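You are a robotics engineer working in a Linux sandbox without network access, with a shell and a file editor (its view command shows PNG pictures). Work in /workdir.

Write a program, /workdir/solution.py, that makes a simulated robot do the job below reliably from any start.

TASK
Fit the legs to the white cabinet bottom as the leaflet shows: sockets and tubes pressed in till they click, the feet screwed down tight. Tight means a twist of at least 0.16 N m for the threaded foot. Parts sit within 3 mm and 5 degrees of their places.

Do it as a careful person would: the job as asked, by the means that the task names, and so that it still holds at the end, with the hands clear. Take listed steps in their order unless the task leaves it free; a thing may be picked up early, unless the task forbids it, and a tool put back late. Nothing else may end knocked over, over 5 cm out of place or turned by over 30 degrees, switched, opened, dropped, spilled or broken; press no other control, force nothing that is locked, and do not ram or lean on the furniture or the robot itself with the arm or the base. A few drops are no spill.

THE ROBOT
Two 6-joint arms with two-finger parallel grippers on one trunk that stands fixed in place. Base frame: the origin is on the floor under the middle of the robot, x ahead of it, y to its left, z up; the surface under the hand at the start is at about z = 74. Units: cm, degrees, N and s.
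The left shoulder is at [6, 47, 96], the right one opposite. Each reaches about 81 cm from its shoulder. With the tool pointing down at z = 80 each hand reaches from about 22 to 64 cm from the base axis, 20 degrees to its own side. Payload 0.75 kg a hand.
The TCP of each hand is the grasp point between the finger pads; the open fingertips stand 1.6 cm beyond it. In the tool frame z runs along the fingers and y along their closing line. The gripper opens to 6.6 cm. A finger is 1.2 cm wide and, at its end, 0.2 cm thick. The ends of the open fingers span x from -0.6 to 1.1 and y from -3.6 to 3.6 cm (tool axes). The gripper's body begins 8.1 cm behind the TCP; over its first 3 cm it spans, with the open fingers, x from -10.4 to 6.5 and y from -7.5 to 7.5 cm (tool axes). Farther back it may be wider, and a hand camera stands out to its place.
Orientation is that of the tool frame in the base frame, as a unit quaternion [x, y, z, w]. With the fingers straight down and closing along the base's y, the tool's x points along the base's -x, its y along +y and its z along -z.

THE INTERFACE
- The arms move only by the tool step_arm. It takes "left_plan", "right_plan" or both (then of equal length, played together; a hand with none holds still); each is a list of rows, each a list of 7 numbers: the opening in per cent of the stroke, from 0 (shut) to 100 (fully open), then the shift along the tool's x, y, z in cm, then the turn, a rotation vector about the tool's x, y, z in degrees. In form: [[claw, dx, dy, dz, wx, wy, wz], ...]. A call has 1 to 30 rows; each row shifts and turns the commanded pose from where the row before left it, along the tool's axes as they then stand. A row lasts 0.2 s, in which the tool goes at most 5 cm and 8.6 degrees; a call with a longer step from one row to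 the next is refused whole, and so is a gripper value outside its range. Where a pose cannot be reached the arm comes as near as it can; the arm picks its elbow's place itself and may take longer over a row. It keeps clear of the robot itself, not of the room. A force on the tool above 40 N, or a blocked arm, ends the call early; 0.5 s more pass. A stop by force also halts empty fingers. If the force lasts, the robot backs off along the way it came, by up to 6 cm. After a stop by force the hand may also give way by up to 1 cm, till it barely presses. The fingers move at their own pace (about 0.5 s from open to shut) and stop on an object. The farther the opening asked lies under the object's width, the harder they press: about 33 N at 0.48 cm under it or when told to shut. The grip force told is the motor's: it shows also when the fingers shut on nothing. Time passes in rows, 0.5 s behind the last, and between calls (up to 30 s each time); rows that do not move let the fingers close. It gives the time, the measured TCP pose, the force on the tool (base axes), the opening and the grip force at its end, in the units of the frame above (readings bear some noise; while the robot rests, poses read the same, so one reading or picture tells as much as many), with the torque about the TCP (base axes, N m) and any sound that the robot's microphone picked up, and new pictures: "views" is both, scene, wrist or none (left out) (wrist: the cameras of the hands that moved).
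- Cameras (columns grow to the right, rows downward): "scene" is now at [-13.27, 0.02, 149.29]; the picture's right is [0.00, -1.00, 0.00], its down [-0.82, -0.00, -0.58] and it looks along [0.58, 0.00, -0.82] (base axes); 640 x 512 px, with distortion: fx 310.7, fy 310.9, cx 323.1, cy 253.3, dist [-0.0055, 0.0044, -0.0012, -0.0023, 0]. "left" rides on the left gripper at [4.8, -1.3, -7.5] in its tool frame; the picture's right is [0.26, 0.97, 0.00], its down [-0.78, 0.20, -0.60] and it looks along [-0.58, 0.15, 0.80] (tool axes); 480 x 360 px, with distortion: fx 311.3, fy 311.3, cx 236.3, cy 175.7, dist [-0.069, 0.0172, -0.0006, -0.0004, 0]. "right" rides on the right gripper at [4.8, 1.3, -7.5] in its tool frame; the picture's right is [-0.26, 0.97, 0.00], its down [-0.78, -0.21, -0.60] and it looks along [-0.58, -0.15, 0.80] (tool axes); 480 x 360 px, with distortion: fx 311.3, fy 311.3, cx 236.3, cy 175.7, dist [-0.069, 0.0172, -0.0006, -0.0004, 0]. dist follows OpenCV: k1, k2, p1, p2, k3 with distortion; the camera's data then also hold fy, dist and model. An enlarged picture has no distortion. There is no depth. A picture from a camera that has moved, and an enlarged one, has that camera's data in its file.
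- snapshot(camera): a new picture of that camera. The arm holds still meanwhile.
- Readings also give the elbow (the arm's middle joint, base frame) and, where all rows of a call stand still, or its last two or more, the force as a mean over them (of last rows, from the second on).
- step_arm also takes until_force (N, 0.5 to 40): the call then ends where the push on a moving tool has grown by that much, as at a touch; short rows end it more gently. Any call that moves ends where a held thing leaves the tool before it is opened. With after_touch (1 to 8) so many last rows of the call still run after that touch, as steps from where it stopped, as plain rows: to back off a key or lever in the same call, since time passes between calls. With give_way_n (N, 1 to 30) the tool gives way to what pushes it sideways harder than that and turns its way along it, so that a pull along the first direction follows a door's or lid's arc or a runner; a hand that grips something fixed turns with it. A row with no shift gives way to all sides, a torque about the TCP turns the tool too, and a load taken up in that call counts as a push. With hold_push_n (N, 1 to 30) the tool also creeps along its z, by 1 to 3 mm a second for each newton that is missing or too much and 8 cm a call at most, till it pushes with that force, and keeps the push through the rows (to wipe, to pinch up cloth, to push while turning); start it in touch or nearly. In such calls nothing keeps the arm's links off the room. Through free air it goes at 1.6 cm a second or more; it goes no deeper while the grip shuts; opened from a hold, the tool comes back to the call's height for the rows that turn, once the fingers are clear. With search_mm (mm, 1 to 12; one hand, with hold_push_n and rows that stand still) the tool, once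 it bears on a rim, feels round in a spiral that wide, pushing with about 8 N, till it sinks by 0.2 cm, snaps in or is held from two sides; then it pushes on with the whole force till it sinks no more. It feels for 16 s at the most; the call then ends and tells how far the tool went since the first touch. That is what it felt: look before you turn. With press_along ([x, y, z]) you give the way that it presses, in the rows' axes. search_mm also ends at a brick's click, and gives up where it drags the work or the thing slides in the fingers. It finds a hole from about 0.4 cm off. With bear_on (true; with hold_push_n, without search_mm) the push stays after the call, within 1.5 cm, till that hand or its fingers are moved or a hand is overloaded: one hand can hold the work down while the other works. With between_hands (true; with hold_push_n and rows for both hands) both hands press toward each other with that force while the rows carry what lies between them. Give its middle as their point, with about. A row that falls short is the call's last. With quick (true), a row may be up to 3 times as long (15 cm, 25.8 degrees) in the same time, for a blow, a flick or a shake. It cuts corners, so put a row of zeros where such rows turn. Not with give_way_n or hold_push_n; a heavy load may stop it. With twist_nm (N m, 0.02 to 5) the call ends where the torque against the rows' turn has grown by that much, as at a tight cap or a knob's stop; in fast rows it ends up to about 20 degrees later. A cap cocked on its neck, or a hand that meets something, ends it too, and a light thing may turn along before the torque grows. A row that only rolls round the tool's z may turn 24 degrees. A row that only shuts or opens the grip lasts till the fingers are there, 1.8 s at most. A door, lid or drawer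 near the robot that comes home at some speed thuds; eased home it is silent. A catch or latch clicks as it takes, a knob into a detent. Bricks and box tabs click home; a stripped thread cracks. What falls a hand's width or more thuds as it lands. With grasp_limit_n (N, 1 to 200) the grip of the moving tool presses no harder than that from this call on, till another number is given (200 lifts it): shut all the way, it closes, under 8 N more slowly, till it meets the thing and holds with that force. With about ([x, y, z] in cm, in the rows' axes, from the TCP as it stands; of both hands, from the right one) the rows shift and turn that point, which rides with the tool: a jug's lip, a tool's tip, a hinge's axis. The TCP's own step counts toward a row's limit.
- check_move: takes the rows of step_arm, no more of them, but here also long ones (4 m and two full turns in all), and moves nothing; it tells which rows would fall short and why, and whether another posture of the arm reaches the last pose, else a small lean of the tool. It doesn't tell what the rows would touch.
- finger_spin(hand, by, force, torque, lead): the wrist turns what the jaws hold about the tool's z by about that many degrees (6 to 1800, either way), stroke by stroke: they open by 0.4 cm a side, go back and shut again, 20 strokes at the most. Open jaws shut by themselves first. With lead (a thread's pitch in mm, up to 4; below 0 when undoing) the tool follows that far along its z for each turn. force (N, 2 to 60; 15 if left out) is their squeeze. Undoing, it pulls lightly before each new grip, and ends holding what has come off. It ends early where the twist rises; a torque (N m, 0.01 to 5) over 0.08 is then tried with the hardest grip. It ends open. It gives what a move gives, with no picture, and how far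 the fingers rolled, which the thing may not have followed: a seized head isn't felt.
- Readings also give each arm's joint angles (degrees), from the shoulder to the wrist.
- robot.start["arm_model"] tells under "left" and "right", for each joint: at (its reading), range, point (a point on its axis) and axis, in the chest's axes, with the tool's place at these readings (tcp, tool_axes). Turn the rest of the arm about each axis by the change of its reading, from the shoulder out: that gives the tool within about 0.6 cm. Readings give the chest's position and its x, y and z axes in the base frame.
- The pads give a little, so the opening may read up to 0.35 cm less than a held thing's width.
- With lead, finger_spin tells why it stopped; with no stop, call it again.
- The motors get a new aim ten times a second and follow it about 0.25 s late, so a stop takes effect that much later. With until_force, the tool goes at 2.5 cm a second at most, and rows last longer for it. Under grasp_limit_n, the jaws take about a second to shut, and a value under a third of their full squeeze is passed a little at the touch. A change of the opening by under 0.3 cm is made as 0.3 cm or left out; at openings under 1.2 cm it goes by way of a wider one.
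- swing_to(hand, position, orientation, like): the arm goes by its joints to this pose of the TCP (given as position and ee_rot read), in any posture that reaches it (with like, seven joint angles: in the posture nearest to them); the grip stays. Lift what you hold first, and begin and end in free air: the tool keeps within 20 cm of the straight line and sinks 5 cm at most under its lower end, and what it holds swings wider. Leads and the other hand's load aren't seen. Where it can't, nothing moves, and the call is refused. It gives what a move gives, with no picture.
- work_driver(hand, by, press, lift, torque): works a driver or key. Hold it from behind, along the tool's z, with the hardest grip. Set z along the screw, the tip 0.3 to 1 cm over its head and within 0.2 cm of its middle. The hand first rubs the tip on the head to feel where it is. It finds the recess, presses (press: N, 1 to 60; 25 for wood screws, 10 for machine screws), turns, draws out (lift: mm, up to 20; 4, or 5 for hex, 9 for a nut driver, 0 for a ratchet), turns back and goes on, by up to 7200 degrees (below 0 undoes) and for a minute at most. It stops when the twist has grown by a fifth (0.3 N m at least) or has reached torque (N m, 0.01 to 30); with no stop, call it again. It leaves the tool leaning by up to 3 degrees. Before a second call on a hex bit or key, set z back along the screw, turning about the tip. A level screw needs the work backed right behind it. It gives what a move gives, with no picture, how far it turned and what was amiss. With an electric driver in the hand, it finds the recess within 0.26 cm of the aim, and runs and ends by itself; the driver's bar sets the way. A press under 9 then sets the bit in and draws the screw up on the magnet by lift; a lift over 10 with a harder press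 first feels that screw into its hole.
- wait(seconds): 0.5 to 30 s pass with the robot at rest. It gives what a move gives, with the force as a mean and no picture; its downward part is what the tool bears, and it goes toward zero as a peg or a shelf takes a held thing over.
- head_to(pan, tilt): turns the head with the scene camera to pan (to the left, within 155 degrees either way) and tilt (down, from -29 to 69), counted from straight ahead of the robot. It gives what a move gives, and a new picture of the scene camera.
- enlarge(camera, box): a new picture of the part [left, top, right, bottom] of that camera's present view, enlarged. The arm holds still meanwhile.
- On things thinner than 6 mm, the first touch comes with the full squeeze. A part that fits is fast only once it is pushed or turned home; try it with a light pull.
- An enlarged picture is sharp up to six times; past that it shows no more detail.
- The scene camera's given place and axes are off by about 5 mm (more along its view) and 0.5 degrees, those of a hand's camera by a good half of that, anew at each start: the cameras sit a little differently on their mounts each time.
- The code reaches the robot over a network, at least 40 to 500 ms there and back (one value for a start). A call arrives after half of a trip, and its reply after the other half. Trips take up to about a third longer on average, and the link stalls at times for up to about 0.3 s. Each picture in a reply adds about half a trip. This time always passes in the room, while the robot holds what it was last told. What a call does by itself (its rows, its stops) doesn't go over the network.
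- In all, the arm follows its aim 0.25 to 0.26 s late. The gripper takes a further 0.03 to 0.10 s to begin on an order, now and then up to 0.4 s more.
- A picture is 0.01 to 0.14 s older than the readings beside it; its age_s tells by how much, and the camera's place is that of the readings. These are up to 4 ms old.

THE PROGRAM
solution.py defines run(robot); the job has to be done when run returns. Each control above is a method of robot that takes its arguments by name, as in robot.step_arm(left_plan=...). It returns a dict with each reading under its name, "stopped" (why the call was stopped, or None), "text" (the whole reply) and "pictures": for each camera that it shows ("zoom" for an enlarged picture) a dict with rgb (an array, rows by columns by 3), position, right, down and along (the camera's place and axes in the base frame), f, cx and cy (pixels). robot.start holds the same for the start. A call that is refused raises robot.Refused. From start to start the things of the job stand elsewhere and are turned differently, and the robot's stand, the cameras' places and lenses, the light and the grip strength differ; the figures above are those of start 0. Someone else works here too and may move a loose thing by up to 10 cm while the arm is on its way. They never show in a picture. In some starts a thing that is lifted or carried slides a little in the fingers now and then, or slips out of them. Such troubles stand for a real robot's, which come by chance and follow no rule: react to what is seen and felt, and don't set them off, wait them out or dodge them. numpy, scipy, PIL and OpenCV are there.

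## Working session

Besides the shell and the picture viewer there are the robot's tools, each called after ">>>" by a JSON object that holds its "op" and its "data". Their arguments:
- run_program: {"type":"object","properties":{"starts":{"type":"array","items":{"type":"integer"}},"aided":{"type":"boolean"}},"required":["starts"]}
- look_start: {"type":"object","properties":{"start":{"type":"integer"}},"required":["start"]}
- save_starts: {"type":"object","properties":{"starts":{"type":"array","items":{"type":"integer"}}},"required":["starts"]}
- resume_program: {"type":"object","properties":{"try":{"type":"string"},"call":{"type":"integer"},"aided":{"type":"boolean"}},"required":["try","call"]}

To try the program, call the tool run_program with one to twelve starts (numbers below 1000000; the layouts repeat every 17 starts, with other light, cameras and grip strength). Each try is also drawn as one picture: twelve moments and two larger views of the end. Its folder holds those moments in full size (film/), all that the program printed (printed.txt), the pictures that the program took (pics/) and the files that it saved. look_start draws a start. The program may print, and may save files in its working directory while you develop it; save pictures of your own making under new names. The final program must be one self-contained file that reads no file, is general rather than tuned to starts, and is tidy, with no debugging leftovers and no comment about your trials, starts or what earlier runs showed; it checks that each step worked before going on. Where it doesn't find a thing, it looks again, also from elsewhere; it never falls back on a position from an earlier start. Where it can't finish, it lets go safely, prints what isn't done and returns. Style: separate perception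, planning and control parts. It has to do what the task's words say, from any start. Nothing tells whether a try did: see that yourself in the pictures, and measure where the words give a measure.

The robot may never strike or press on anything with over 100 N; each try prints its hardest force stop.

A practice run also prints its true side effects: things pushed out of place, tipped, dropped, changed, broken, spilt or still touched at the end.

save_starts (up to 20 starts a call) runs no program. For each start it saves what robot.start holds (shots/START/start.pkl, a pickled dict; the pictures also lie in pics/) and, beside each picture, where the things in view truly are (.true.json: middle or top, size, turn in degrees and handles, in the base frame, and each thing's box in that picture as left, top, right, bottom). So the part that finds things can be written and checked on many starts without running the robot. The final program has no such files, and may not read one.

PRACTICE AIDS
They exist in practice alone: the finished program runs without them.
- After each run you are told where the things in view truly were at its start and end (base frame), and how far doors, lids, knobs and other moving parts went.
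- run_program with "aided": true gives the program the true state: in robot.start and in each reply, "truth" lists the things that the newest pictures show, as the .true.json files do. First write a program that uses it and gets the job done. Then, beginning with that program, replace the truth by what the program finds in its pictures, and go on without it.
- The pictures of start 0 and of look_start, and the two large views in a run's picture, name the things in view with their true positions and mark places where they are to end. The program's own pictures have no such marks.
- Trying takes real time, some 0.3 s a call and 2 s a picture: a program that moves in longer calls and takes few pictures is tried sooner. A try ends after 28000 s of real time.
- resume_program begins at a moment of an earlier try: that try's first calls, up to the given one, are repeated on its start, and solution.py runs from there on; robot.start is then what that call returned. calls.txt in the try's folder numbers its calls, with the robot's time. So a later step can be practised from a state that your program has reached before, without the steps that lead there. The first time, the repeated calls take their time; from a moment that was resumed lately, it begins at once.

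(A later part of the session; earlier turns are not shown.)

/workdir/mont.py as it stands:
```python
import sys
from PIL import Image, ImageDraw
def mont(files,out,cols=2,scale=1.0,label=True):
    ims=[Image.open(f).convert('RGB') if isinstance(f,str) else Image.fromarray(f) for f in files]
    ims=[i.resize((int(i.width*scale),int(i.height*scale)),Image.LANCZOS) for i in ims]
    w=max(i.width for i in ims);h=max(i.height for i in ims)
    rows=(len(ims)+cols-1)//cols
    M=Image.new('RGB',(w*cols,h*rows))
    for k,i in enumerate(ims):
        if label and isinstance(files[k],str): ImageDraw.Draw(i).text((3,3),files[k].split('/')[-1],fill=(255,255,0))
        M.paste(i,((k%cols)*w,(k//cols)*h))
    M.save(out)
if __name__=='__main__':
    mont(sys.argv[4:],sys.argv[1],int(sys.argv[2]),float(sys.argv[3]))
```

```bash
cd /workdir; cat src/40_plan.py
```

```text
# ======================================================================================
# Planning
# ======================================================================================

AZIMUTHS = np.arange(0, 360, 15)
PITCHES = np.array([0] + [sign * pitch for pitch in (10, 20, 30, 45, 60, 75, 90, 105, 120, 135) for sign in (-1, 1)])
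BACK_OFF = 5.5          # from a grasp, along the fingers
LIFT = 3.5
HOVER = 2.5             # over a site, while the camera looks at it
CAGE = 3.3              # the opening with which the fingertips roll a lying tube
SWEEP_STEP = 5          # degrees between the tool poses of a screwing stroke
STAGE_COST = 7.0
ROLL_COST = 3.0

# Points round the panel's rim, as balls without a radius.
RIM = np.array([(*(a + t * np.subtract(b, a)), 0) for a, b in outline(14, 12, -0.6) for t in np.arange(0, 1, 0.04)])


def pinch(height, azimuth, pitch):
    """The tool's pose, in a part's frame, when it holds the part at this height on its axis."""
    return shift(0, 0, height) @ turn("z", azimuth) @ turn("y", 180 - np.asarray(pitch)) @ shift(-PINCH)


def backed(tool, distance=BACK_OFF):
    return tool @ shift(0, 0, -distance)


def lean(tool):
    return angle(tool[..., :3, 2], -UP)


def aligned(T, thing):
    """The pose T, turned about its axis as the part is now, so far as the part's shape allows."""
    M = inverse(T) @ thing.pose
    about = np.degrees(np.arctan2(M[1, 0] - M[0, 1], M[0, 0] + M[1, 1]))
    return T @ turn("z", about if thing.kind.round else 180 * round(about / 180))


def openings(kind):
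    return min(kind.width + 1.8, STROKE), kind.width + 0.8


def crowding(gap):
    return np.where(gap > -0.35, excess(-gap, -0.55, 0.24), np.inf)


def strain(arm, tools):
    """How ill each of these tool poses suits the arm; infinite where it is out of reach."""
    q = arm.cal.joints(tools)
    bend = q[..., 2] - arm.kin.crook
    inside = np.all((q > arm.kin.low + 5) & (q < arm.kin.high - (5, 1.5, 5, 8, 4, 5)), -1)
    cost = excess(-bend, -38, 15) + excess(-q[..., 4], -38, 13) + excess(np.abs(q[..., 3]), 20, 55)
    gap = room(tools, np.vstack([BODY, (0, 0, 0, 4)]), ROBOT, -np.inf, within=1.5)
    cost = cost + excess(np.abs(q[..., 5]), 150, 20) + excess(-gap, -1.5, 1.0)
    return np.where(inside & (bend > 14) & (q[..., 4] > 14) & (gap > 0), cost, np.inf)


def blindness(arm, tools, point):
    """The cost of this point's lying beyond the top of the hand camera's picture."""
    seen = apply(inverse(tools @ arm.cal.mount()), [point])[..., 0, :]
    above = np.degrees(np.arctan2(-seen[..., 1], seen[..., 2]))
    return np.where(above < 46, excess(above, 32, 5), np.inf)


@cache
def grasps(kind):
    """The ways to pinch a kind of part, by height, pitch and azimuth, and how poor each is."""
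    tools = np.array([pinch(height, AZIMUTHS, PITCHES[:, None]) for height in kind.holds])
    others = [Thing(Shape(kind.shape.solids[1:]), np.eye(4))]
    gap = np.minimum(room(tools, hand_balls(kind.width), others, -np.inf) + 0.3,
                     room(tools, BODY, [part(kind, np.eye(4))], -np.inf))
    shallow = 1.2 * np.arange(len(kind.holds))[:, None, None]
    view = angle(apply(tools, [LENS])[..., 0, :] - kind.middle, UP)
    end_on = excess(-view, -kind.oblique, 7).clip(max=3.5)
    return tools, np.where(gap > 0.3, crowding(gap), np.inf) + shallow + end_on + (PITCHES[:, None] / 55) ** 2


@dataclass(eq=False)
class Target:
    """A pose in which to leave a part, the turns about its axis that do as well, and the cost of what remains."""
    pose: np.ndarray
    turns: np.ndarray
    site: tuple = None
    remainder: float = 0.0


@dataclass
class Pick:
    """A grasp of a part, which may first have to be rolled aside."""
    cost: float
    arm: object
    thing: Thing
    roll: np.ndarray
    grasp: np.ndarray
    opening: float

    @property
    def tool(self):
        return shift(self.roll) @ self.thing.pose @ self.grasp


@dataclass
class Place:
    cost: float
    target: Target
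    pose: np.ndarray
    opening: float


@dataclass
class Route:
    """The first pick of a part, where it may be left, and for each arm and grasp the cost of going on."""
    pick: Pick
    targets: list
    onward: dict


class Planner:
    """Chooses hands, grasps, places and ways."""

    def __init__(self, world, arms):
        self.world, self.arms = world, arms
        self.failed = []        # tool poses at which something did not work

    # ---- grasping and placing

    def handling(self, tools, kind, things, lift=LIFT, wanted=True):
        """For each arm, the cost of having the hand at each of these poses round a part; and the best opening."""
        costs = {arm: np.full(tools.shape[:-2], np.inf) for arm in self.arms}
        some = wanted & (lean(tools) < 85)
        for arm, cost in costs.items():
            T = tools[some]
            cost[some] = strain(arm, T) + 0.2 * (strain(arm, backed(T)) + strain(arm, shift(0, 0, lift) @ T))
        some = np.isfinite(np.min(list(costs.values()), axis=0))
        crowd, opening = np.full((2,) + some.shape, np.inf), np.array(openings(kind))
        for k in (0, 1):
            way = np.array([backed(tools[some], d) for d in (0, 2, BACK_OFF)])
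            crowd[k][some] = crowding(room(way, hand_balls(opening[k]), things, within=0.6).min(0)) + 1.5 * k
            some &= crowd[0] > 1.5
        grazing = angle(tools[..., :3, :3] @ (-0.55, 0, 0.83), -UP)
        common = crowd.min(0) + (lean(tools) / 45) ** 2 + excess(grazing, 45, 22)
        return {arm: cost + common for arm, cost in costs.items()}, opening[crowd.argmin(0)]

    def leaving(self, tools, kind, target, things, wanted=True, lift=LIFT):
        """The same, for leaving a part at a target."""
        if target.site is None:
            return self.handling(tools, kind, things, lift, wanted)
        costs, opening = self.handling(tools, kind, things, lift + kind.entry, wanted & (lean(tools) < kind.slant))
        extra = 8 * (lean(tools) / kind.slant) ** 2 + self.distrust(tools)
        site = target.pose[:3, 3] - (kind.seat + kind.entry) * UP
        return {arm: cost + extra + blindness(arm, tools, site) for arm, cost in costs.items()}, opening

    def distrust(self, tools):
        """The cost of being like a tool pose at which something did not work."""
        return sum(8 * np.exp(-(length(tools[..., :3, 3] - tool[:3, 3]) / 3) ** 2 - (turning(tool, tools) / 25) ** 2)
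                   for tool in self.failed)

    def eased(self, thing, things):
        """How far to roll a lying tube from what flanks it, so that the fingers get round it."""
        if thing.kind is not TUBE or abs(thing.tilt - 90) > 10:
            return np.zeros(3)
        steps = np.arange(-2, 2.1, 0.25)
        rolls = steps[:, None] * unit(np.cross(thing.pose[:3, 2], UP))
        axis = apply(thing.pose, np.linspace(0.3, 7.7, 8)[:, None] * UP) + rolls[:, None]
        gaps = np.min([t.distance(axis) for t in things] + [self.world.table.inside(axis) - 2], axis=(0, 2))
        return rolls[np.argmax(gaps.clip(max=3.2) - 0.1 * np.abs(steps))]

    def best_pick(self, parts, onward, near=None):
        """The cheapest grasp of one of these parts; with `near`, one that is little turned from that tool pose."""
        picks = []
        for thing in parts:
            grips, own = grasps(thing.kind)
            things = self.world.things(thing)
            eased = self.eased(thing, things)
            for roll in [0 * eased] + [eased] * bool(eased.any()):
                tools = shift(roll) @ thing.pose @ grips
                wanted = np.isfinite(own + np.min(list(onward.values()), axis=0))
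                costs, opening = self.handling(tools, thing.kind, things, wanted=wanted)
                extra = own + self.distrust(tools) + ROLL_COST * roll.any()
                extra = extra + (0 if near is None else turning(near, tools) / 25)
                for arm in onward:
                    cost = costs[arm] + extra + onward[arm]
                    k = np.unravel_index(np.argmin(cost), cost.shape)
                    picks.append(Pick(cost[k], arm, thing, roll, grips[k], opening[k]))
        return min(picks, key=lambda pick: pick.cost)

    def straddle(self, arm, tube):
        """The tool's pose with its fingertips on the shoulders of a lying tube."""
        tools = shift(tube.middle) @ turn("z", heading(tube.pose[:3, 2]) + np.array([[0], [180]]))
        tools = (tools @ turn("y", np.arange(130, 231, 10)) @ shift(-PINCH)).reshape(-1, 4, 4)
        tools[:, 2, 3] += tube.middle[2] + 0.85 - apply(tools, hand_balls(CAGE)[:, :3])[..., 2].min(1)
        gaps = room(shift(0, 0, 0.4) @ tools, hand_balls(CAGE), self.world.things(tube))
        cost = strain(arm, tools) + crowding(gaps) + (lean(tools) / 30) ** 2 + turning(arm.tool, tools) / 90
        return tools[np.argmin(cost)] if np.isfinite(cost.min()) else None

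    def spots(self, kind, parts, count):
        """Free level places, on the table or the panel, on which to set one of these parts down.
        A foot may be the last part, and must not lie in the panel's way home."""
        world = self.world
        grid = np.array([(x, y, TABLE) for x in np.arange(24, 62, 2.0) for y in np.arange(-44, 45, 2.0)])
        grid[world.panel.covers(grid, -4), 2] += PANEL_THICKNESS
        others = [t for t in world.things(*parts[:len(parts) == 1]) if t is not world.panel]
        panels = [world.panel.toward(world.home, share) for share in ((0, 0.5, 1) if kind is FOOT else (0,))]
        gap = np.min([t.distance(grid + UP) for t in others] + [world.table.inside(grid) - 2]
                     + [length(grid - apply(world.panel.pose, (*site, 0))) - 2.5 for site in SITES]
                     + [np.where(grid[:, 2] > TABLE, 9, panel.distance(grid + UP)) for panel in panels], axis=0)
        reach = np.array([length((grid - arm.kin.shoulder)[:, :2]) for arm in self.arms])
        cost = np.where(gap > 4.5, excess(reach.max(0), 50, 8) + excess(-gap, -8, 2.5), np.inf)
        found = []
        while len(found) < count and np.isfinite(cost.min()):
            found.append(grid[np.argmin(cost)])
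            cost = cost + 30 * np.exp(-(length(grid - found[-1]) / 8) ** 2)
            cost[np.all(grid == found[-1], 1)] = np.inf
        return found

    def stages(self, kind, parts, lying):
        """Targets at which to set a part down for a new grasp."""
        attitudes = [turn("z", yaw) @ turn("x", kind.lying) for yaw in range(0, 360, 30)] if lying else [np.eye(4)]
        turns = AZIMUTHS if kind.round or not lying else np.array([0, 180])
        found = []
        for spot in self.spots(kind, parts, 4 if lying else 8):
            for attitude in attitudes:
                T = kind.at(spot, attitude).pose
                found.append(Target(shift(0, 0, spot[2] - part(kind, T).corners[:, 2].min()) @ T, turns))
        return found

    def site_target(self, kind, site):
        return Target(self.world.seat(site, kind), AZIMUTHS if kind.round else np.array([0, 180]), site)

    def route(self, parts, site=None):
        """How to begin to bring one of these parts to this site, or else out of the way."""
        kind, things = parts[0].kind, self.world.things(*parts)
        grips, own = grasps(kind)
        onward, targets = {arm: np.full(own.shape, np.inf) for arm in self.arms}, []
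        for stops in range(3):
            fresh = self.stages(kind, parts, lying=stops == 2) if stops else [self.site_target(kind, site)][:bool(site)]
            before = dict(onward)
            for target in fresh:
                costs = self.leaving(target.pose @ grips, kind, target, things, np.isfinite(own))[0]
                if stops and site:
                    target.remainder = STAGE_COST + min((costs[arm] + own + before[arm]).min() for arm in self.arms)
                for arm, cost in costs.items():
                    turned = np.min([np.roll(cost, -int(a) // 15, -1) for a in target.turns], axis=0)
                    onward[arm] = np.minimum(onward[arm], turned + target.remainder)
            targets += [target for target in fresh if np.isfinite(target.remainder)]
            pick = self.best_pick(parts, onward)
            if pick.cost < (stops + 1) * (STAGE_COST + 3):
                break
        return Route(pick, targets, onward)

    def best_place(self, arm, kind, held, targets):
        """Where the arm is to leave the part that lies so in its hand."""
        places = [Place(np.inf, None, None, STROKE)]
        for target in targets:
            poses = target.pose @ turn("z", np.arange(0, 360, 5) if len(target.turns) > 2 else target.turns)
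            tools = poses @ inverse(held)
            costs, opening = self.leaving(tools, kind, target, self.world.things(), lift=HOVER)
            cost = costs[arm] + target.remainder + np.nan_to_num(np.abs(arm.cal.joints(tools) - arm.q)[:, 5]) / 400
            k = np.argmin(cost)
            places.append(Place(cost[k], target, poses[k], opening[k]))
        return min(places, key=lambda place: place.cost)

    def top_hold(self, kind, site):
        """The most upright grasp of the part that stands at this site."""
        thing, (grips, own) = part(kind, self.world.seat(site, kind)), grasps(kind)
        others = [t for t in self.world.things() if t.kind is not kind or length(t.middle - thing.middle) > 2]
        tools = thing.pose @ grips
        costs, opening = self.leaving(tools, kind, self.site_target(kind, site), others)
        costs = {arm: cost + own for arm, cost in costs.items()}
        arm = min(self.arms, key=lambda arm: costs[arm].min())
        k = np.unravel_index(np.argmin(costs[arm]), own.shape)
        return Pick(costs[arm][k], arm, thing, np.zeros(3), grips[k], opening[k])

    def strokes(self, foot):
        """The arm and the longest clockwise sweep of tool poses, in the foot's frame, for screwing it down."""
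        azimuths, best = np.arange(720, 0, -SWEEP_STEP), (-np.inf, None, None)
        things = self.world.things()
        for arm, pitch in itertools.product(self.arms, (0, -8, 8, -16, 16, -25, 25, -35, 35)):
            tools = pinch(FOOT.holds[0], azimuths, pitch)
            poses = foot @ tools
            cost = strain(arm, poses) + 0.1 * strain(arm, shift(0, 0, 2) @ poses)
            cost += crowding(room(poses, hand_balls(STROKE), things))
            good = np.isfinite(cost) & (np.abs(np.diff(arm.cal.joints(poses), axis=0, prepend=np.nan)).max(1) < 25)
            for first, last in np.flatnonzero(np.diff(np.r_[0, good, 0])).reshape(-1, 2):
                merit = min(SWEEP_STEP * (last - first), 300) / 25 - abs(pitch) / 4 - np.median(cost[first:last])
                if last - first > 8 and merit > best[0]:
                    spare = max(last - first - 61, 0) // 2
                    best = (merit, arm, tools[first + spare:last - spare])
        return best[1:]

    # ---- ways through the air

    @staticmethod
    def raised(arm, q, height):
        """Postures that take the tool up to this height, drawing it in where the arm is too short."""
        T = arm.cal.tool(q)
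        path = [q]
        for rise in np.arange(1.5, height - T[2, 3] + 1.5, 1.5):
            wrist = T[:3, 3] - arm.kin.hand * T[:3, 2] + rise * UP - arm.kin.shoulder
            span = max(length(wrist - rise * UP), 57.0)
            inward = max(length(wrist[:2]) - np.sqrt(span ** 2 - wrist[2] ** 2), 0)
            step = arm.cal.joints(shift(*(-inward * unit(wrist[:2])), rise) @ T)
            if not (np.abs(step - path[-1]).max() < 25 and 10 < step[4] < arm.kin.high[4] - 2):
                step = path[-1] - (0, 1.8, 0, 0, 0, 0)
            path.append(step)
        return path

    def way(self, arm, goal, balls):
        """The lowest way to this posture on which the hand and its load keep clear: up, across and down."""
        things, best = self.world.things() + ROBOT, (-np.inf, None)
        for height in (0, 84, 87, 90, 93, 96, 100, 105, 110):
            up, down = self.raised(arm, arm.q, height), self.raised(arm, goal, height)[::-1]
            across = np.linspace(up[-1], down[0], int(np.abs(up[-1] - down[0]).max() / 2) + 2)
            tools = arm.cal.tool(np.vstack([up, across, down]))
            gaps = room(tools, balls, things)
            travel = np.r_[0, np.cumsum(length(np.diff(apply(tools, balls[::9, :3]), axis=0)).max(1))]
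            wanted = np.minimum(gaps[0] + 0.2 * travel, gaps[-1] + 0.2 * (travel[-1] - travel)).clip(max=2.6)
            margin = (gaps - wanted).min()
            if margin > best[0]:
                best = (margin, [leg[1:] for leg in (up, across, down) if len(leg) > 1])
            if margin > -0.3:
                break
        return best[1]

    def beside(self, arm, tool):
        """The tool pose drawn back from where the camera looks, so that the load does not hide what is under it."""
        balls = np.vstack([hand_balls(arm.gap), np.c_[arm.load.corners, np.zeros(len(arm.load.corners))]])
        away = unit((tool @ arm.cal.mount() - tool @ arm.load.pose)[:3, 3] * (1, 1, 0))
        for distance in (3.0, 2.0, 1.0):
            shifted = shift(-distance * away) @ tool
            if strain(arm, shifted) < strain(arm, tool) + 4 and room(shifted, balls, self.world.things()) > 1.2:
                return shifted
        return tool

    def aside(self, arm):
        """A posture over the table in which the arm does not hide the panel from the scene camera."""
        spot = np.array([38.0, np.sign(arm.kin.shoulder[1]) * 38, 97.0])
        return np.r_[arm.cal.joints(shift(spot) @ turn("y", 180))[:5], arm.q[5]]

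    def outlooks(self, arm, point, height):
        """Tool poses at this height from which the hand's camera looks at the point, the most upright first."""
        found = []
        for (about_x, about_y), yaw in itertools.product(
                ((0, 0), (0, -8), (0, 18), (22, 12), (-22, 12), (0, 36)), range(0, 360, 30)):
            tool = shift(0, 0, height) @ turn("z", yaw) @ turn("y", 180 + about_y) @ turn("x", about_x)
            eye, ray = (tool @ arm.cal.mount())[:3, [3, 2]].T
            tool = shift(point - eye + ray * (eye[2] - point[2]) / ray[2]) @ tool
            if strain(arm, tool) < 2.5 and room(tool, hand_balls(STROKE), self.world.things(), within=7) > 6:
                found.append(tool)
        return found

    def patrol(self, arm):
        """Postures in which the hand's camera looks, as steeply as may be, over this arm's side of the table."""
        side, postures = np.sign(arm.kin.shoulder[1]), []
        for x, y in ((38, 5), (60, 5), (60, 28), (60, 50), (38, 50), (38, 28)):
            tools = self.outlooks(arm, np.array([x, side * y, TABLE]), 98)
            if tools:
                postures.append(arm.cal.joints(min(tools, key=lambda T: lean(T @ arm.cal.mount()) + 5 * strain(arm, T))))
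        return postures

    def viewpoints(self, arm, count):
        """Postures, as unlike as may be, in which the hand's camera looks at the panel or the nearer board."""
        world = self.world
        slabs = [world.panel] + sorted(world.boards, key=lambda b: length(b.middle - arm.kin.shoulder))[:1]
        postures = arm.cal.joints(np.array([tool for s in slabs for tool in self.outlooks(arm, s.middle, 95)]))
        chosen = [postures[0]]
        while len(chosen) < count:
            apart = length((postures[:, None] - chosen) / (20, 25, 35, 20, 25, 90)).min(1)
            chosen.append(postures[np.argmax(apart)])
        return chosen[:1] + sorted(chosen[1:], key=lambda q: q[5] * np.sign(-chosen[0][5]))

    # ---- the panel's place

    def reach(self, panel, site):
        point = apply(panel, (*site, 0))
        return np.array([length((point - arm.kin.shoulder)[..., :2]) for arm in self.arms])

    def rim_gaps(self, poses):
        """Each thing beside the panel, with how far the panel's rim is from it now and in these poses."""
        world, poses = self.world, np.array([self.world.panel.pose, *poses])
        for thing in world.boards + world.leaflet + world.beside():
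            gaps = room(poses, RIM, [thing], -np.inf)
            yield thing, gaps[0], gaps[1:]

    def clear_places(self, poses, margin):
        """Those poses of the panel that leave this margin to the loose parts, and a little to all else."""
        clear = [gaps > min(now, margin if thing.kind else 1.0) - 0.25 for thing, now, gaps in self.rim_gaps(poses)]
        return [T for k, T in enumerate(poses) if all(row[k] for row in clear)]

    def can_slide(self, arm, tool, goal):
        """Whether the hand that holds the panel with this tool pose can slide it straight to that pose."""
        world = self.world
        way = np.array([world.panel.toward(goal, share).pose for share in np.linspace(0, 1, 12)])
        tools = way @ inverse(world.panel.pose) @ tool
        return (np.isfinite(strain(arm, tools)).all()
                and all(gaps.min() > min(now, 1.0) - 0.25 for _, now, gaps in self.rim_gaps(way))
                and room(tools[1:], hand_balls(STROKE), world.boards + world.leaflet + world.beside()).min() > 0.5)

    def working_places(self, pressing=None):
        """Poses of the panel, the best first, in which its sites are in easy reach and there is room round the
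        loose parts, above all round the nearest of the pressing kind."""
        world, options = self.world, []
        middles = np.reshape([p.middle for p in world.beside()], (-1, 3))
        nearest = min((p for p in world.beside() if p.kind is pressing), default=None,
                      key=lambda p: world.panel.distance(p.middle))
        weights = np.array([8 if p is nearest else 1 for p in world.beside()])
        for d in itertools.product(np.arange(6, -17, -1.0), np.arange(-9, 10, 1.5), (0, -8, 8)):
            end = world.panel.moved(level(d))
            reaches = np.array([self.reach(end.pose, site) for site in SITES])
            sites = apply(end.pose, [(*site, 0) for site in SITES])
            if world.table.inside(sites).min() > 3 and sites[:, 0].min() > 25:
                options.append((excess(reaches.min(1), 51, 3).sum() + 0.3 * excess(reaches.max(1), 55, 6).sum()
                                + excess(-sites[:, 0], -31, 3).sum() + weights @ excess(-end.distance(middles), -6.5, 3)
                                + 0.08 * length(np.array(d[:2])) + 0.1 * abs(d[2]), d, end.pose))
        return self.clear_places([T for _, _, T in sorted(options)], 1.0 if pressing else 2.5)

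    def home_places(self):
        """Poses of the panel near its first place, the best first."""
        misses = itertools.product(np.arange(-3, 1.1, 0.5), np.arange(-3, 3.1, 0.5), (0, -5, 5, -10, 10))
        misses = sorted(misses, key=lambda m: np.hypot(m[0] + 1, m[1]) + 0.15 * abs(m[2]))
        return self.clear_places([nudge(self.world.home, level(m)) for m in misses], 2.5)

    def unscrews(self, site):
        """Whether sliding the panel home by the foot at this site would tend to undo the foot."""
        panel = self.world.panel
        lever = panel.middle - apply(panel.pose, (*site, 0))
        return np.cross(lever, unit(self.world.home[:3, 3] - panel.middle))[2] > 3

    def cramped(self, thing):
        """Whether the part lies so near the panel that the fingers barely get round it."""
        if thing not in self.world.beside() or self.world.panel.distance(thing.middle) > 5:
            return False
        pick = self.best_pick([thing], dict.fromkeys(self.arms, 0.0))
        return np.isinf(pick.cost) or pick.opening < openings(thing.kind)[0]

    def last_foot(self):
        """The site and the foot that are best left till the panel is back home."""
        return self.easiest_at_home(tuple(self.world.open_sites(FOOT)), tuple(self.world.loose(FOOT)))

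    @cache
    def easiest_at_home(self, sites, feet):
        world, options = self.world, []
        for site in sites:
            legs = {other: KINDS[:2] if other == site else KINDS for other in SITES}
            later = Planner(replace(world, panel=Thing(PANEL, shift(-1, 0, 0) @ world.home), legs=legs), self.arms)
            pick = later.route(feet, site).pick
            options.append((min(pick.cost, 60) + excess(self.reach(world.home, site).min(), 50, 2.5), site, pick.thing))
        return min(options, key=lambda option: option[0])[1:]
```

```bash
cd /workdir; cp -r src old/src7; cat dev.py; cat ed.py; grep -n "slab" runs/029_start57/dev.txt | tail -40
```

```text
import glob,json,pickle,os,sys,time
for _f in sorted(glob.glob('/workdir/src/[0-9]*.py')): exec(compile(open(_f).read(),_f,'exec'))
from mont import mont
DEV={}
def say(*a): print(*a)
def trace(*a,**k): pass
np.set_printoptions(precision=2,suppress=True,linewidth=200)
def load(f):
    raw=json.load(open(f.replace('.png','.json'))); raw['rgb']=cv2.imread(f)[...,::-1]
    return Picture.of(raw)
def draw(pic,sights,x,scale=1,gamma=1.0):
    im=np.ascontiguousarray(cv2.resize((255*(pic.rgb/255)**gamma).astype(np.uint8),None,fx=scale,fy=scale,interpolation=cv2.INTER_CUBIC))
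    for s in sights:
        _,px,_=s.samples(x); sup=s.support(x)
        for p,w in zip(px,sup):
            cv2.circle(im,tuple(np.round(((p+.5)*scale-.5)*16).astype(int)),int(10*scale**.5),(0,255,0) if w>.4 else (255,0,0),-1,cv2.LINE_AA,4)
    return im
def toolpose(r,h): return pose(Rotation.from_quat(r[h+'_ee_rot']).as_matrix(),r[h+'_position'])
def q6(r,h): return np.array(r[h+'_joint angles'])[[0,1,3,4,5,6]]
def pics_of(run):
    """log entries with their picture files attached"""
    L=pickle.load(open(run+'/log.pkl','rb'))
    files={c:sorted(glob.glob(f'{run}/pics/*_{c}.png'),key=lambda f:int(os.path.basename(f).split('_')[0])) for c in ('left','right','scene','zoom')}
    for name,kw,r in L:
        for c,p in (r.get('pictures') or {}).items():
            p['file']=files[c].pop(0) if files[c] else None
    return L
def qfine(K,r,h,told=None,mount=None):
    q=q6(r,h).astype(float); T=toolpose(r,h); w=np.r_[[1/.006]*3,[1/.04]*3]
    if told is not None: T=pose((told@inverse(mount))[:3,:3],T[:3,3]); w[3:]=1/.01
    J=K.jacobian(q).copy(); J[:3]*=np.pi/180
    A=np.vstack([J*w[:,None],np.eye(6)/.03]); b=np.r_[offset(K.tool(q),T)*w,np.zeros(6)]
    return q+np.linalg.lstsq(A,b,rcond=None)[0]
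def calibs():
    D=pickle.load(open('/workdir/cal1.pkl','rb')); out={}
    for run,(st,rows) in D.items():
        for h in ('left','right'):
            K=Kinematics(st['arm_model'][h],np.array([0,0,96.]))
            rr=[r for r in rows if r['h']==h and r['score']>.55]
            Ms=[inverse(toolpose(r['r'],h))@r['told'] for r in rr]
            M=pose(Rotation.from_matrix([m[:3,:3] for m in Ms]).mean().as_matrix(),np.mean([m[:3,3] for m in Ms],0))
            C=Calibration(K,M); qs=[qfine(K,r['r'],h,r['told'],M) for r in rr]
            W=[np.linalg.cholesky(np.linalg.inv(np.linalg.inv(r['info'])+np.diag([.02]*3+[.04]*3)**2)).T for r in rr]
            res=lambda x:np.concatenate([w@offset(C.camera(q,x),r['true']) for w,q,r in zip(W,qs,rr)]+[x/C.DOUBT])
            C.x=least_squares(res,C.x,loss='soft_l1').x; out[int(run.split('start')[1]),h]=C
    return out
def all_truth(d):
    n=int(d.split('start')[1]); out={}
    for f in glob.glob(f'/workdir/shots/{n%17}/pics/*.true.json'):
        for t in json.load(open(f))['things']: out[t['name'],tuple(t['centre'])]=t
    for t in pickle.load(open(d+'/log.pkl','rb'))[0][2].get('truth',[]): out[t['name'],tuple(t['centre'])]=t
    return list(out.values())
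def mosaic(d): return overhead([load(f) for f in sorted(glob.glob(d+'/pics/*zoom.png'))[:4]])
RUNS=[glob.glob(f'/workdir/runs/01[6789]_start{n}')[0] for n in range(17,51)]
def tiles_of(d): return [load(f) for f in sorted(glob.glob(d+'/pics/*zoom.png'))[:4]]
def first_look(d):
    tiles=tiles_of(d)
    for it in range(2):
        O=Overview(tiles); P=O.panel(); B=O.boards(); e=camera_error(O.picture,[P]+B)
        for t in tiles: t.camera=nudge(t.camera,e)
    O=Overview(tiles); return O,O.panel(),O.boards(),tiles
class FakeRobot:
    def __init__(s,d):
        s.start=pickle.load(open(d+'/log.pkl','rb'))[0][2]
        for c,p in s.start['pictures'].items(): p['rgb']=np.zeros((8,8,3),np.uint8)
def offline(d):
    f=d+'/world.pkl'
    if not os.path.exists(f):
        O,P,B,tiles=first_look(d); tab=O.table([P]+B); lf=O.leaflet(P); parts=PartFinder(O,[P]+B,lf,tab).find()
        pickle.dump((tab.edges,[l.shape.corners for l in lf],P.pose,[b.pose for b in B],[(KINDS.index(p.kind),p.pose) for p in parts]),open(f,'wb'))
    e,lf,P,B,parts=pickle.load(open(f,'rb'))
    W=World(Table(e),[Thing(Shape([Block(l)]),np.eye(4)) for l in lf],Thing(PANEL,P),[Thing(BOARD,b) for b in B],P,P,[part(KINDS[k],T) for k,T in parts])
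    r=FakeRobot(d); return W,[Arm(r,h) for h in ('left','right')]
KN={k.name:k for k in KINDS}
def thing_of(n,T):
    if isinstance(n,np.ndarray): return Thing(Shape([Block(n)]),T)
    if n in KN: return part(KN[n],T)
    return Thing(BOARD if n=='board' else PANEL,T)
class Run:
    def __init__(s,d):
        d=str(d)
        if not d.startswith('runs'): a,b=d.split(':'); d=f'runs/{int(a):03d}_start{b}'
        s.d=d; s.L=pics_of(d); s.T=pickle.load(open(d+'/trace.pkl','rb'))
    def pic(s,t):
        p=load(list(s.L[t['n']][2]['pictures'].values())[0]['file']); p.camera=t['camera']; return p
    def get(s,n,label=None): return [t for t in s.T if t['n']==n and t['camera'] is not None and label in(None,t['label'])]
    def show(s,n,scale=1,gamma=.6,label=None):
        ts=s.get(n,label); p=s.pic(ts[0]); S=[]
        for t in ts:
            th=[thing_of(*a) for a in t['things']]
            S+=[sight_of(p,a,lambda x:x,[thing_of(*b) for b in t['screens']]+[b for b in th[1:] if b is not a],7) for a in th]
        return draw(p,S,np.zeros(6),scale,gamma)
    def truth(s,n): return s.L[n][2].get('truth',[])
def aims_of(R):
    """per call: (index, hand, q before, q after, aim before, aim after, rows)"""
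    st=R.L[0][2]; K={h:Kinematics(st['arm_model'][h],np.array(st['chest position'])) for h in ('left','right')}
    T={}; q={}; out=[]
    for i,(name,kw,r) in enumerate(R.L):
        for h in K:
            if h+'_position' not in r: continue
            qn=qfine(K[h],r,h)
            if name=='swing_to' and kw['hand']==h: T[h]=pose(Rotation.from_quat(kw['orientation']).as_matrix(),kw['position'])
            elif name=='step_arm' and h+'_plan' in kw and T.get(h) is not None:
                a0=K[h].joints(T[h])
                for row in kw[h+'_plan']: T[h]=T[h]@pose(spin(row[4:]),row[1:4])
                if r['stopped'] or any('out of reach' in k for k in r): T[h]=None
                else: out.append((i,h,q[h],qn,a0,K[h].joints(T[h]),len(kw[h+'_plan'])))
            q[h]=qn
    return out
def sub(f,a,b):
    s=open('/workdir/src/'+f).read(); assert s.count(a)==1,(f,s.count(a),a); open('/workdir/src/'+f,'w').write(s.replace(a,b))
def between(f,a,b,new):
    """replaces from the start of a up to the start of b (b=None: the end)"""
    s=open('/workdir/src/'+f).read(); assert s.count(a)==1,(f,s.count(a),a); i=s.index(a); j=len(s) if b is None else s.index(b,i)
    open('/workdir/src/'+f,'w').write(s[:i]+new+s[j:])
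21:  54    129    slab 1.82 moved [-0. -0.  0.  0.  0.  0.]
63: 109    204    slab 1.86 moved [-0.   -0.07 -0.07  0.21  0.05 -0.15]
72: 132    247    slab 1.78 moved [-0.  0.  0.  0.  0.  0.]
93: 163    297    slab 1.84 moved [-0.07 -0.04  0.01  0.02 -0.03  0.18]
102: 185    346    slab 1.77 moved [-0.  0.  0.  0.  0. -0.]
124: 214    393    slab 1.84 moved [-0.07  0.    0.02  0.01 -0.   -0.31]
135: 240    444    slab 1.77 moved [0. 0. 0. 0. 0. 0.]
166: 278    498    slab 1.83 moved [ 0.04  0.01 -0.05  0.01  0.03  0.01]
197: 319    551    slab 1.82 moved [-0.29 -0.31 -0.05  0.   -0.06 -0.15]
206: 341    591    slab 1.84 moved [ 0.   -0.    0.    0.    0.    0.01]
232: 375    636    slab 1.82 moved [-0.12 -0.02 -0.02 -0.01 -0.01 -0.55]
241: 397    673    slab 1.78 moved [-0. -0.  0.  0.  0. -0.]
250: 421    724    slab 1.78 moved [-0.   -0.01  0.    0.    0.    0.02]
274: 453    775    slab 1.82 moved [-0.   -0.01 -0.    0.03  0.03  0.03]
287: 482    830    slab 1.82 moved [ 0. -0.  0.  0.  0.  0.]
315: 527    903    slab 1.81 moved [-0.07  0.01 -0.05 -0.04  0.08  0.05]
432: 728   1243    slab 1.52 moved [-0.25 -0.41  0.11  0.04 -0.06 -3.47]
437: 738   1265    slab 1.82 moved [-1.11  0.03  0.    0.    0.    0.  ]
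440: 746   1287    slab 1.83 moved [ 0.05 -0.03 -0.03  0.01 -0.03  0.22]
451: 769   1330    slab 1.82 moved [-0.16 -0.09  0.    0.    0.   -0.64]
496: 847   1502    slab 1.81 moved [-0.    0.05 -0.04  0.05  0.03 -0.03]
509: 877   1568    slab 1.67 moved [-2.58 11.99 -0.57 -0.49 -0.43 66.58]
510: 877   1568    slab 1.54 moved [0.72 0.15 0.   0.   0.   1.85]
513: 886   1596    slab 1.69 moved [-0.   -0.    0.    0.    0.   -0.01]
516: 894   1618    slab 1.69 moved [0.   0.   0.   0.   0.   0.01]
519: 902   1641    slab 1.70 moved [-0.   -0.    0.    0.    0.   -0.01]
522: 910   1664    slab 1.69 moved [0.   0.   0.   0.   0.   0.01]
525: 918   1688    slab 1.69 moved [-0.   -0.    0.    0.    0.   -0.01]
533: 932   1718    slab 1.68 moved [0.   0.   0.   0.   0.   0.01]
536: 938   1729    slab 1.68 moved [ 0.  0.  0.  0.  0. -0.]
548: 962   1763    slab 1.63 moved [ 0.02  0.05 -0.02  0.17 -0.18  0.01]
557: 986   1812    slab 1.63 moved [ 0.02  0.05  0.01  0.09 -0.06 -0.03]
558: 989   1812    slab 1.63 moved [-0. -0.  0.  0.  0.  0.]
559: 992   1812    slab 1.63 moved [0. 0. 0. 0. 0. 0.]
560: 995   1812    slab 1.63 moved [-0. -0.  0.  0.  0. -0.]
577:1027   1902    slab 1.62 moved [ 0.06  0.05 -0.04  0.    0.16  0.01]
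588:1052   1952    slab 1.62 moved [ 0.02  0.05  0.04  0.07 -0.07 -0.02]
589:1055   1952    slab 1.62 moved [ 0.  0.  0.  0.  0. -0.]
590:1058   1952    slab 1.62 moved [0. 0. 0. 0. 0. 0.]
591:1061   1952    slab 1.62 moved [-0. -0.  0.  0.  0.  0.]
```

```bash
cd /workdir; cat src/38_wrist.py src/50_arm.py; cat x3.py; cat x2.py | head -60
```

```text
# ======================================================================================
# Perception: the hand's camera
# ======================================================================================


def slid(picture, thing, screens, radius):
    """The thing shifted level to where its edges match best, and that match."""
    d, match = sight_of(picture, thing, lambda x: x, screens, 9.0).slide(np.zeros(6), radius, 10)
    return thing.moved(np.r_[picture.ground(picture.project(thing.middle) + d, thing.middle[2]) - thing.middle,
                             0, 0, 0]), match


def fit_thing(picture, thing, doubt, screens, reaches=(14, 8, 5, 3, 2)):
    sight = sight_of(picture, thing, lambda x: x, screens)
    fit = fit_edges([sight], doubt, reaches=reaches)
    support = sight.support(fit.x, 1.6)
    return thing.moved(fit.x), support.sum() / (len(support) + 25)


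def evidence(picture, thing, screens):
    """How much edge in the picture the thing accounts for, less what it claims in vain. Edges that coincide
    count once."""
    sight = sight_of(picture, thing, lambda x: x, screens)
    pixels, support = sight.samples(np.zeros(6))[1], sight.support(np.zeros(6), 1.6)
    crowd = np.exp(-0.5 * (length(pixels[:, None] - pixels) / 3) ** 2).sum(1)
    return float(np.sum((support - 0.3) / crowd)) if len(support) else 0.0


def buried(thing, slabs):
    """How deep a part would reach into the table or a slab, other than by standing in a hole."""
    lowest = thing.corners[:, 2].min()
    depths = [0.0, TABLE - lowest]
    for slab_ in slabs:
        if slab_.covers(thing.middle, -1.5):
            in_hole = thing.tilt < 15 and (slab_.shape is BOARD or thing.kind is SOCKET)
            depths.append(slab_.middle[2] - (thing.pose[2, 3] + thing.kind.sunk if in_hole else lowest))
    return max(depths)


def settlings(thing, within):
    """A round part tipped, by so many degrees at most, into each of the attitudes in which it can rest."""
    axis = unit(np.cross(UP, thing.pose[:3, 2]))
    tips = [about_x - thing.tilt for about_x, _ in thing.kind.rests if thing.kind.round]
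    return [thing.moved(np.r_[0, 0, 0, tip * axis]) for tip in tips if abs(tip) < within]


def find_part(picture, expected, screens, slabs):
    """The part that lies about where one is expected, in whatever attitude, and how well it matches."""
    kind = expected.kind

    def fitted(guess, tipping=9.0):
        return fit_thing(picture, guess, [0.5] * 3 + [tipping, tipping, 9], screens)

    def merit(fit):
        thing, score = fit
        favour = 1.15 if angle(thing.pose[:3, 2], expected.pose[:3, 2]) < 20 else 1.0
        favour *= 1.15 if settlings(thing, 3) else 1.0
        return evidence(picture, thing, screens) * score * favour / (1 + excess(buried(thing, slabs), 0.4, 0.7))

    guesses = sorted((slid(picture, kind.at(expected.middle, attitude), [], 30) for attitude in kind.attitudes),
                     key=lambda pair: -pair[1])
    guesses = [expected, slid(picture, expected, screens, 40)[0]] + [guess for guess, _ in guesses[:6]]
    fits = [fitted(guess) for guess in guesses]
    fits.append(fitted(max(fits, key=merit)[0].flipped()))
    fits += [fitted(guess, 1.0) for thing, _ in fits for guess in settlings(thing, 19)]
    return max(fits, key=merit)


def find_held(picture, expected, tool, screens):
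    """The part between the fingers, which may have slid or swung there, and how well it matches."""
    axes = np.kron(np.eye(2), tool[:3, :3])
    doubt = axes @ np.diag(np.array([0.3, 0.12, 0.3, 2.5, 6, 4]) ** 2) @ axes.T
    best = fit_thing(picture, expected, doubt, screens, (20, 12, 7, 4, 2.5))
    if best[1] < 0.6:
        pivot = tool @ shift(PINCH)
        guesses = [part(expected.kind, pivot @ shift(x, 0, z) @ turn("y", swing) @ inverse(pivot) @ expected.pose)
                   for x, z in ((0, 0), (0, 0.6), (0.4, 0), (-0.4, 0), (0, -0.5)) for swing in (0, -12, 12, -26, 26)]
        fits = [fit_thing(picture, guess, doubt, screens, (16, 9, 5, 2.5)) for guess in guesses]
        best = max([(best[0], best[1] + 0.03)] + fits, key=lambda pair: pair[1])
    return best


def find_panel(picture, things, centre, screens, search):
    """The shift (4 x 4) that lays the panel and the parts on it on the picture, and how well they match;
    None for that if too little of them can show."""
    about, to_camera = shift(centre), inverse(picture.camera)

    def motion(x):
        return nudge(about, x) @ inverse(about)

    def sight(thing):
        others = [(s.shape, to_camera @ s.pose) for s in screens + things[1:] if s is not thing]
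        return Sight(picture, thing.shape, lambda x: to_camera @ motion(x) @ thing.pose, others)

    sights = [sight(thing) for thing in things]
    sights = [s for s in sights if len(s.samples(np.zeros(6))[0]) > 15]
    if not sights:
        return np.eye(4), None
    doubt = [0.8, 0.8, 0.25, 0.5, 0.5, 3.0] if search else [0.15, 0.15, 0.1, 0.2, 0.2, 0.6]
    best = fit_edges(sights, doubt, reaches=(20, 12, 7, 4, 2.5) if search else (8, 4, 2.5))
    if search and best.score < 0.6:
        starts = [(x, y, 0, 0, 0, a) for x in (-0.9, 0, 0.9) for y in (-0.9, 0, 0.9) for a in (-4, 0, 4)]
        supports = {x: np.concatenate([s.support(np.array(x), 7.0) for s in sights]) for x in starts}
        starts.sort(key=lambda x: -supports[x].sum() / (len(supports[x]) + 10))
        best = max([best] + [fit_edges(sights, doubt, x, (20, 12, 7, 4, 2.5)) for x in starts[:5]],
                   key=lambda fit: fit.score)
    return motion(best.x), best.score


def camera_pose(picture, slabs, screens, doubt):
    """Where the camera truly stands, as told by the slabs in its picture: the pose and its fit."""
    to_camera = inverse(picture.camera)
    screens = [(s.shape, to_camera @ s.pose) for s in screens]
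    sights = [Sight(picture, s.shape, lambda x, s=s: inverse(nudge(picture.camera, x)) @ s.pose, screens, 4.0)
              for s in slabs]
    chief = max(sights, key=lambda s: len(s.samples(np.zeros(6))[0]) * (2 if s.shape is PANEL else 1))
    fits = []
    for roll in (0, -doubt, doubt) if doubt > 1 else (0,):
        x = np.r_[0, 0, 0, picture.camera[:3, 2] * roll]
        d = chief.slide(x, int(12 * doubt), 6)[0]
        x[3:] += 0.9 * picture.camera[:3, :3] @ np.degrees([d[1], -d[0], 0]) / picture.focal[0]
        fits.append(fit_edges(sights, [1, 1, 1, 4, 4, 4], x, reaches=(16, 10, 5, 3, 2)))
    fit = max(fits, key=lambda f: f.score)
    return nudge(picture.camera, fit.x), fit


def tidied(picture, hand, world):
    """The picture with its rim and the fingers painted over in the table's colour."""
    rows, columns = np.indices(picture.rgb.shape[:2])
    blind = cv2.dilate(picture.silhouette(hand).astype(np.uint8), np.ones((21, 21))) > 0
    blind |= ~picture.inside(np.stack([columns, rows], -1), 4)
    bare = world.table.inside(picture.ground(np.stack([columns, rows], -1), TABLE)) > 1
    bare &= ~blind & ~picture.silhouette(world.things())
    picture.rgb[blind] = np.median(picture.rgb[bare if bare.any() else ~blind], axis=0)
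    return picture
# ======================================================================================
# Control: one arm
# ======================================================================================

STIFFNESS = np.array([43, 265, 227, 10, 37, 10.4])      # of the joints, N m a radian


class Setback(Exception):
    """A step did not work, and the table has to be looked at again."""


def lag(q, way):
    """How far the motors' aim stands from joints that have come to rest moving that way (-1 to 1)."""
    a = np.radians(q)
    upper, fore = np.sin(a[1] + 0.196), np.sin(a[1] + a[2])
    hand = fore * np.cos(a[4]) + np.cos(a[1] + a[2]) * np.sin(a[4]) * np.cos(a[3])
    rising = np.array([0.16, -0.43 * upper, 0.11, 0.23, 0.23 - 0.22 * hand, 0.28])
    falling = np.array([-0.17, -0.27 - 1.54 * upper - 1.33 * fore - 0.29 * hand, -0.82, -0.18,
                        -0.25 - 0.13 * hand, -0.21])
    return (rising + falling) / 2 + way * (rising - falling) / 2


class Arm:
    """One arm. `q` is what its joints read, `aim` is what its motors have been told, and `load` is the part
    that it holds, in the tool's frame."""

    def __init__(self, robot, name):
        self.robot, self.name = robot, name
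        start = robot.start
        self.kin = Kinematics(start["arm_model"][name], np.array(start["chest position"]))
        self.opening, self.load = STROKE, None
        self.clicked = self.popped = False      # what has been heard
        self.adrift = True      # whether the aim is known only roughly
        self.note(start)
        self.cal = Calibration(self.kin, inverse(self.told) @ Picture.of(start["pictures"][name]).camera)
        self.aim = self.q + lag(self.q, 0)

    def note(self, reply):
        def read(key):
            return np.array(reply[f"{self.name}_{key}"], float)

        self.told = pose(Rotation.from_quat(read("ee_rot")).as_matrix(), read("position"))
        self.force, self.torque, self.gap = read("force"), read("wrist_torque"), float(read("finger_gap"))
        coarse = read("joint angles")[[0, 1, 3, 4, 5, 6]]
        slopes = self.kin.jacobian(coarse) * np.r_[[np.pi / 180] * 3, [1] * 3][:, None]
        weights = 1 / np.r_[[0.01] * 3, [0.04] * 3]
        self.q = coarse + np.linalg.lstsq(np.vstack([slopes * weights[:, None], np.eye(6) / 0.03]),
                                          np.r_[offset(self.kin.tool(coarse), self.told) * weights, np.zeros(6)],
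                                          rcond=None)[0]
        self.clicked |= any(word in str(reply.get("heard")) for word in ("snap", "click"))
        self.popped |= "pop" in str(reply.get("heard"))
        if reply.get("heard") or reply.get("stopped"): say("   !", reply.get("heard"), reply.get("stopped"))  #DEV
        return reply

    @property
    def tool(self):
        return self.cal.tool(self.q)

    @property
    def carried(self):
        return part(self.load.kind, self.tool @ self.load.pose)

    def grips(self, kind):
        return abs(self.gap - kind.width) < 0.6

    def send(self, aims, opening=None, **options):
        """Plays these aims, one a row; tells why the call was stopped, if it was."""
        self.opening = self.opening if opening is None else opening
        claw = float(np.clip(100 * self.opening / STROKE, 0, 100))
        aims = self.divided(aims)
        for k in range(0, len(aims), 30):
            poses = self.kin.tool(np.vstack([self.aim, aims[k:k + 30]]))
            rows = [[claw, *step[:3, 3].tolist(), *rotvec_of(step).tolist()] for step in inverse(poses[:-1]) @ poses[1:]]
            self.reply = self.note(self.robot.step_arm(**{f"{self.name}_plan": rows}, **options))
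            if self.reply["stopped"]:
                self.aim, self.adrift = self.q.copy(), True
                return self.reply["stopped"]
            if any(key.startswith(f"{self.name} hand out of reach") for key in self.reply):
                self.aim, self.adrift = self.q + lag(self.q, 0), True
                return "it cannot take that pose"
            self.aim = aims[k:k + 30][-1]
        return None

    def divided(self, aims):
        """The aims with more of them wherever a step is too long for one row."""
        aims = np.vstack([self.aim, aims])
        poses = self.kin.tool(aims)
        steps = inverse(poses[:-1]) @ poses[1:]
        parts = (np.maximum(length(steps[:, :3, 3]) / 4.5, length(rotvec_of(steps)) / 8.0)).astype(int) + 1
        return np.vstack([np.linspace(a, b, n + 1)[1:] for a, b, n in zip(aims, aims[1:], parts)])

    def look(self):
        self.send([self.aim], views="wrist")
        picture = Picture.of(self.reply["pictures"][self.name])
        picture.camera = self.cal.camera(self.q)
        return picture

    def anchor(self):
        """In free air: gives the motors their aim outright, where a stop has left it uncertain."""
        aim = self.q + lag(self.q, 0)
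        T = self.kin.tool(aim)
        self.note(self.robot.swing_to(hand=self.name, position=T[:3, 3].tolist(),
                                      orientation=Rotation.from_matrix(T[:3, :3]).as_quat().tolist(),
                                      like=np.insert(aim, 2, 0).tolist()))
        self.aim, self.adrift = aim, False

    def follow(self, path, opening=None, pace=1.0, **options):
        """Goes through these joint postures, leading each joint by what its friction needs."""
        path = np.vstack([self.q, path])
        poses = self.kin.tool(path)
        steps = inverse(poses[:-1]) @ poses[1:]
        cost = np.max([length(steps[:, :3, 3]) / 2.5, length(rotvec_of(steps)) / 6.0,
                       np.abs(np.diff(path, axis=0)).max(1) / 10.0], axis=0) / pace
        along = np.r_[0, np.cumsum(cost + 1e-6)]
        marks = np.linspace(0, along[-1], int(along[-1]) + 2)
        path = np.array([np.interp(marks, along, joint) for joint in path.T]).T
        middle = lag(self.q, 0)
        way = ((self.aim - self.q - middle) / (lag(self.q, 1) - middle)).clip(-1, 1)
        aims = []
        for before, q in zip(path, path[1:]):
            way = (way + (q - before) / 0.15).clip(-1, 1)
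            if not aims:
                taut = self.q + lag(self.q, way)
                aims += list(np.linspace(self.aim, taut, int(np.abs(taut - self.aim).max() / 1.3) + 1)[1:])
            aims.append(q + lag(q, way))
        return self.send(aims, opening, **options)

    def line(self, T, **options):
        """Moves the tool straight to this pose, or as far toward it as the arm goes."""
        d = offset(self.tool, T)
        n = int(max(length(d[:3]) / 0.5, length(d[3:]) / 4)) + 1
        path = [self.q]
        for k in range(1, n + 1):
            q = self.cal.joints(nudge(self.tool, d * k / n))
            if not (np.abs(q - path[-1]).max() < 20 and np.all((q > self.kin.low) & (q < self.kin.high))):
                break
            path.append(q)
        return self.follow(path[1:] or path, **options)

    def grip(self, opening, **options):
        return self.send([self.aim] * 3, opening, **options)

    def lead(self, point, push, twist=0.0):
        """How far beyond the joints the aim must lie for the tool to push down at this point and twist clockwise."""
        slopes = self.kin.jacobian(self.q + self.cal.x[:6], apply(inverse(self.cal.foot()), point))
        return -np.degrees((slopes[2] * push / 100 + slopes[5] * twist) / STIFFNESS)

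    def slack(self, motion):
        """The aim at which the arm, where it stands, is just about to begin this motion of the tool."""
        way = (self.cal.joints(nudge(self.tool, np.array(motion, float))) - self.q) / 0.15
        return self.q + lag(self.q, np.nan_to_num(way).clip(-1, 1))
from dev import *
import multiprocessing as mp
def one(k):
    W,arms=offline(RUNS[17+k]); PL=Planner(W,arms)
    W.parts=[p for k_ in KINDS for p in W.loose(k_)[:4]]
    W.parts=W.loose(FOOT)
    for s in SITES: W.legs[s]=[SOCKET,TUBE]
    home=W.panel; W.panel=home.moved(level((-6,0,0))); out=f'{k:2d}'
    for margin,turns in ((3,(0,-8,8)),(0,(0,-8,8)),(0,(0,-8,8,-16,16,-24,24)),(-2,(0,-8,8,-16,16,-24,24))):
        opts=[]
        for d in itertools.product(np.arange(0,-21,-1.),np.arange(-9,10,1.5),turns):
            end=home.moved(level(d)); sites=apply(end.pose,[(*s,0) for s in SITES])
            r=np.array([PL.reach(end.pose,s) for s in SITES]).min(1)
            if W.table.inside(sites).min()>margin and sites[:,0].min()>25:
                opts.append((excess(r,55,2).sum()+.05*length(np.array(d[:2]))+.05*abs(d[2]),d,end.pose))
        opts.sort(key=lambda o:o[:2]); T=PL.clear_places([o[2] for o in opts],2.5)[0]
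        d=offset(home.pose,T)[[0,1,5]]; r=np.sort(np.array([PL.reach(T,s) for s in SITES]).min(1))[::-1][:2]
        out+=f' | {d.round(1)!s:20} {r.round(1)}'
    print(out,flush=True)
with mp.Pool(2) as P: P.map(one,range(17),1)
from dev import *
rows=[]
for d in sorted(glob.glob('runs/02[45]_*')):
    R=Run(d); last={'left':0,'right':0}; cnt={'left':0,'right':0}; A={i:(h,q0,q1,a0,a1,n) for i,h,q0,q1,a0,a1,n in aims_of(R)}; low={'left':99,'right':99}
    for i,(name,kw,r) in enumerate(R.L):
        if name=='swing_to': cnt[kw['hand']]=0; low[kw['hand']]=99
        if i in A:
            h,q0,q1,a0,a1,n=A[i]; cnt[h]+=1; low[h]=min(low[h],a1[2])
            if n==1 and kw.get('views')=='wrist':
                e=(a1-q1)[2]; v=min(e+0.82,0)+max(e-0.11,0)
                rows.append((cnt[h],q1[2],low[h],v))
rows=np.array(rows)
for lo,hi in ((0,32),(32,40),(40,55),(55,200)):
    for a,b in ((0,8),(8,16),(16,30),(30,60),(60,999)):
        s=rows[(rows[:,2]>=lo)&(rows[:,2]<hi)&(rows[:,0]>=a)&(rows[:,0]<b)]
        if len(s): print(f'min q3 {lo}-{hi} calls {a}-{b} n {len(s)} viol pct5 {np.percentile(s[:,3],5):.2f} med {np.median(s[:,3]):.2f} pct95 {np.percentile(s[:,3],95):.2f}')
```

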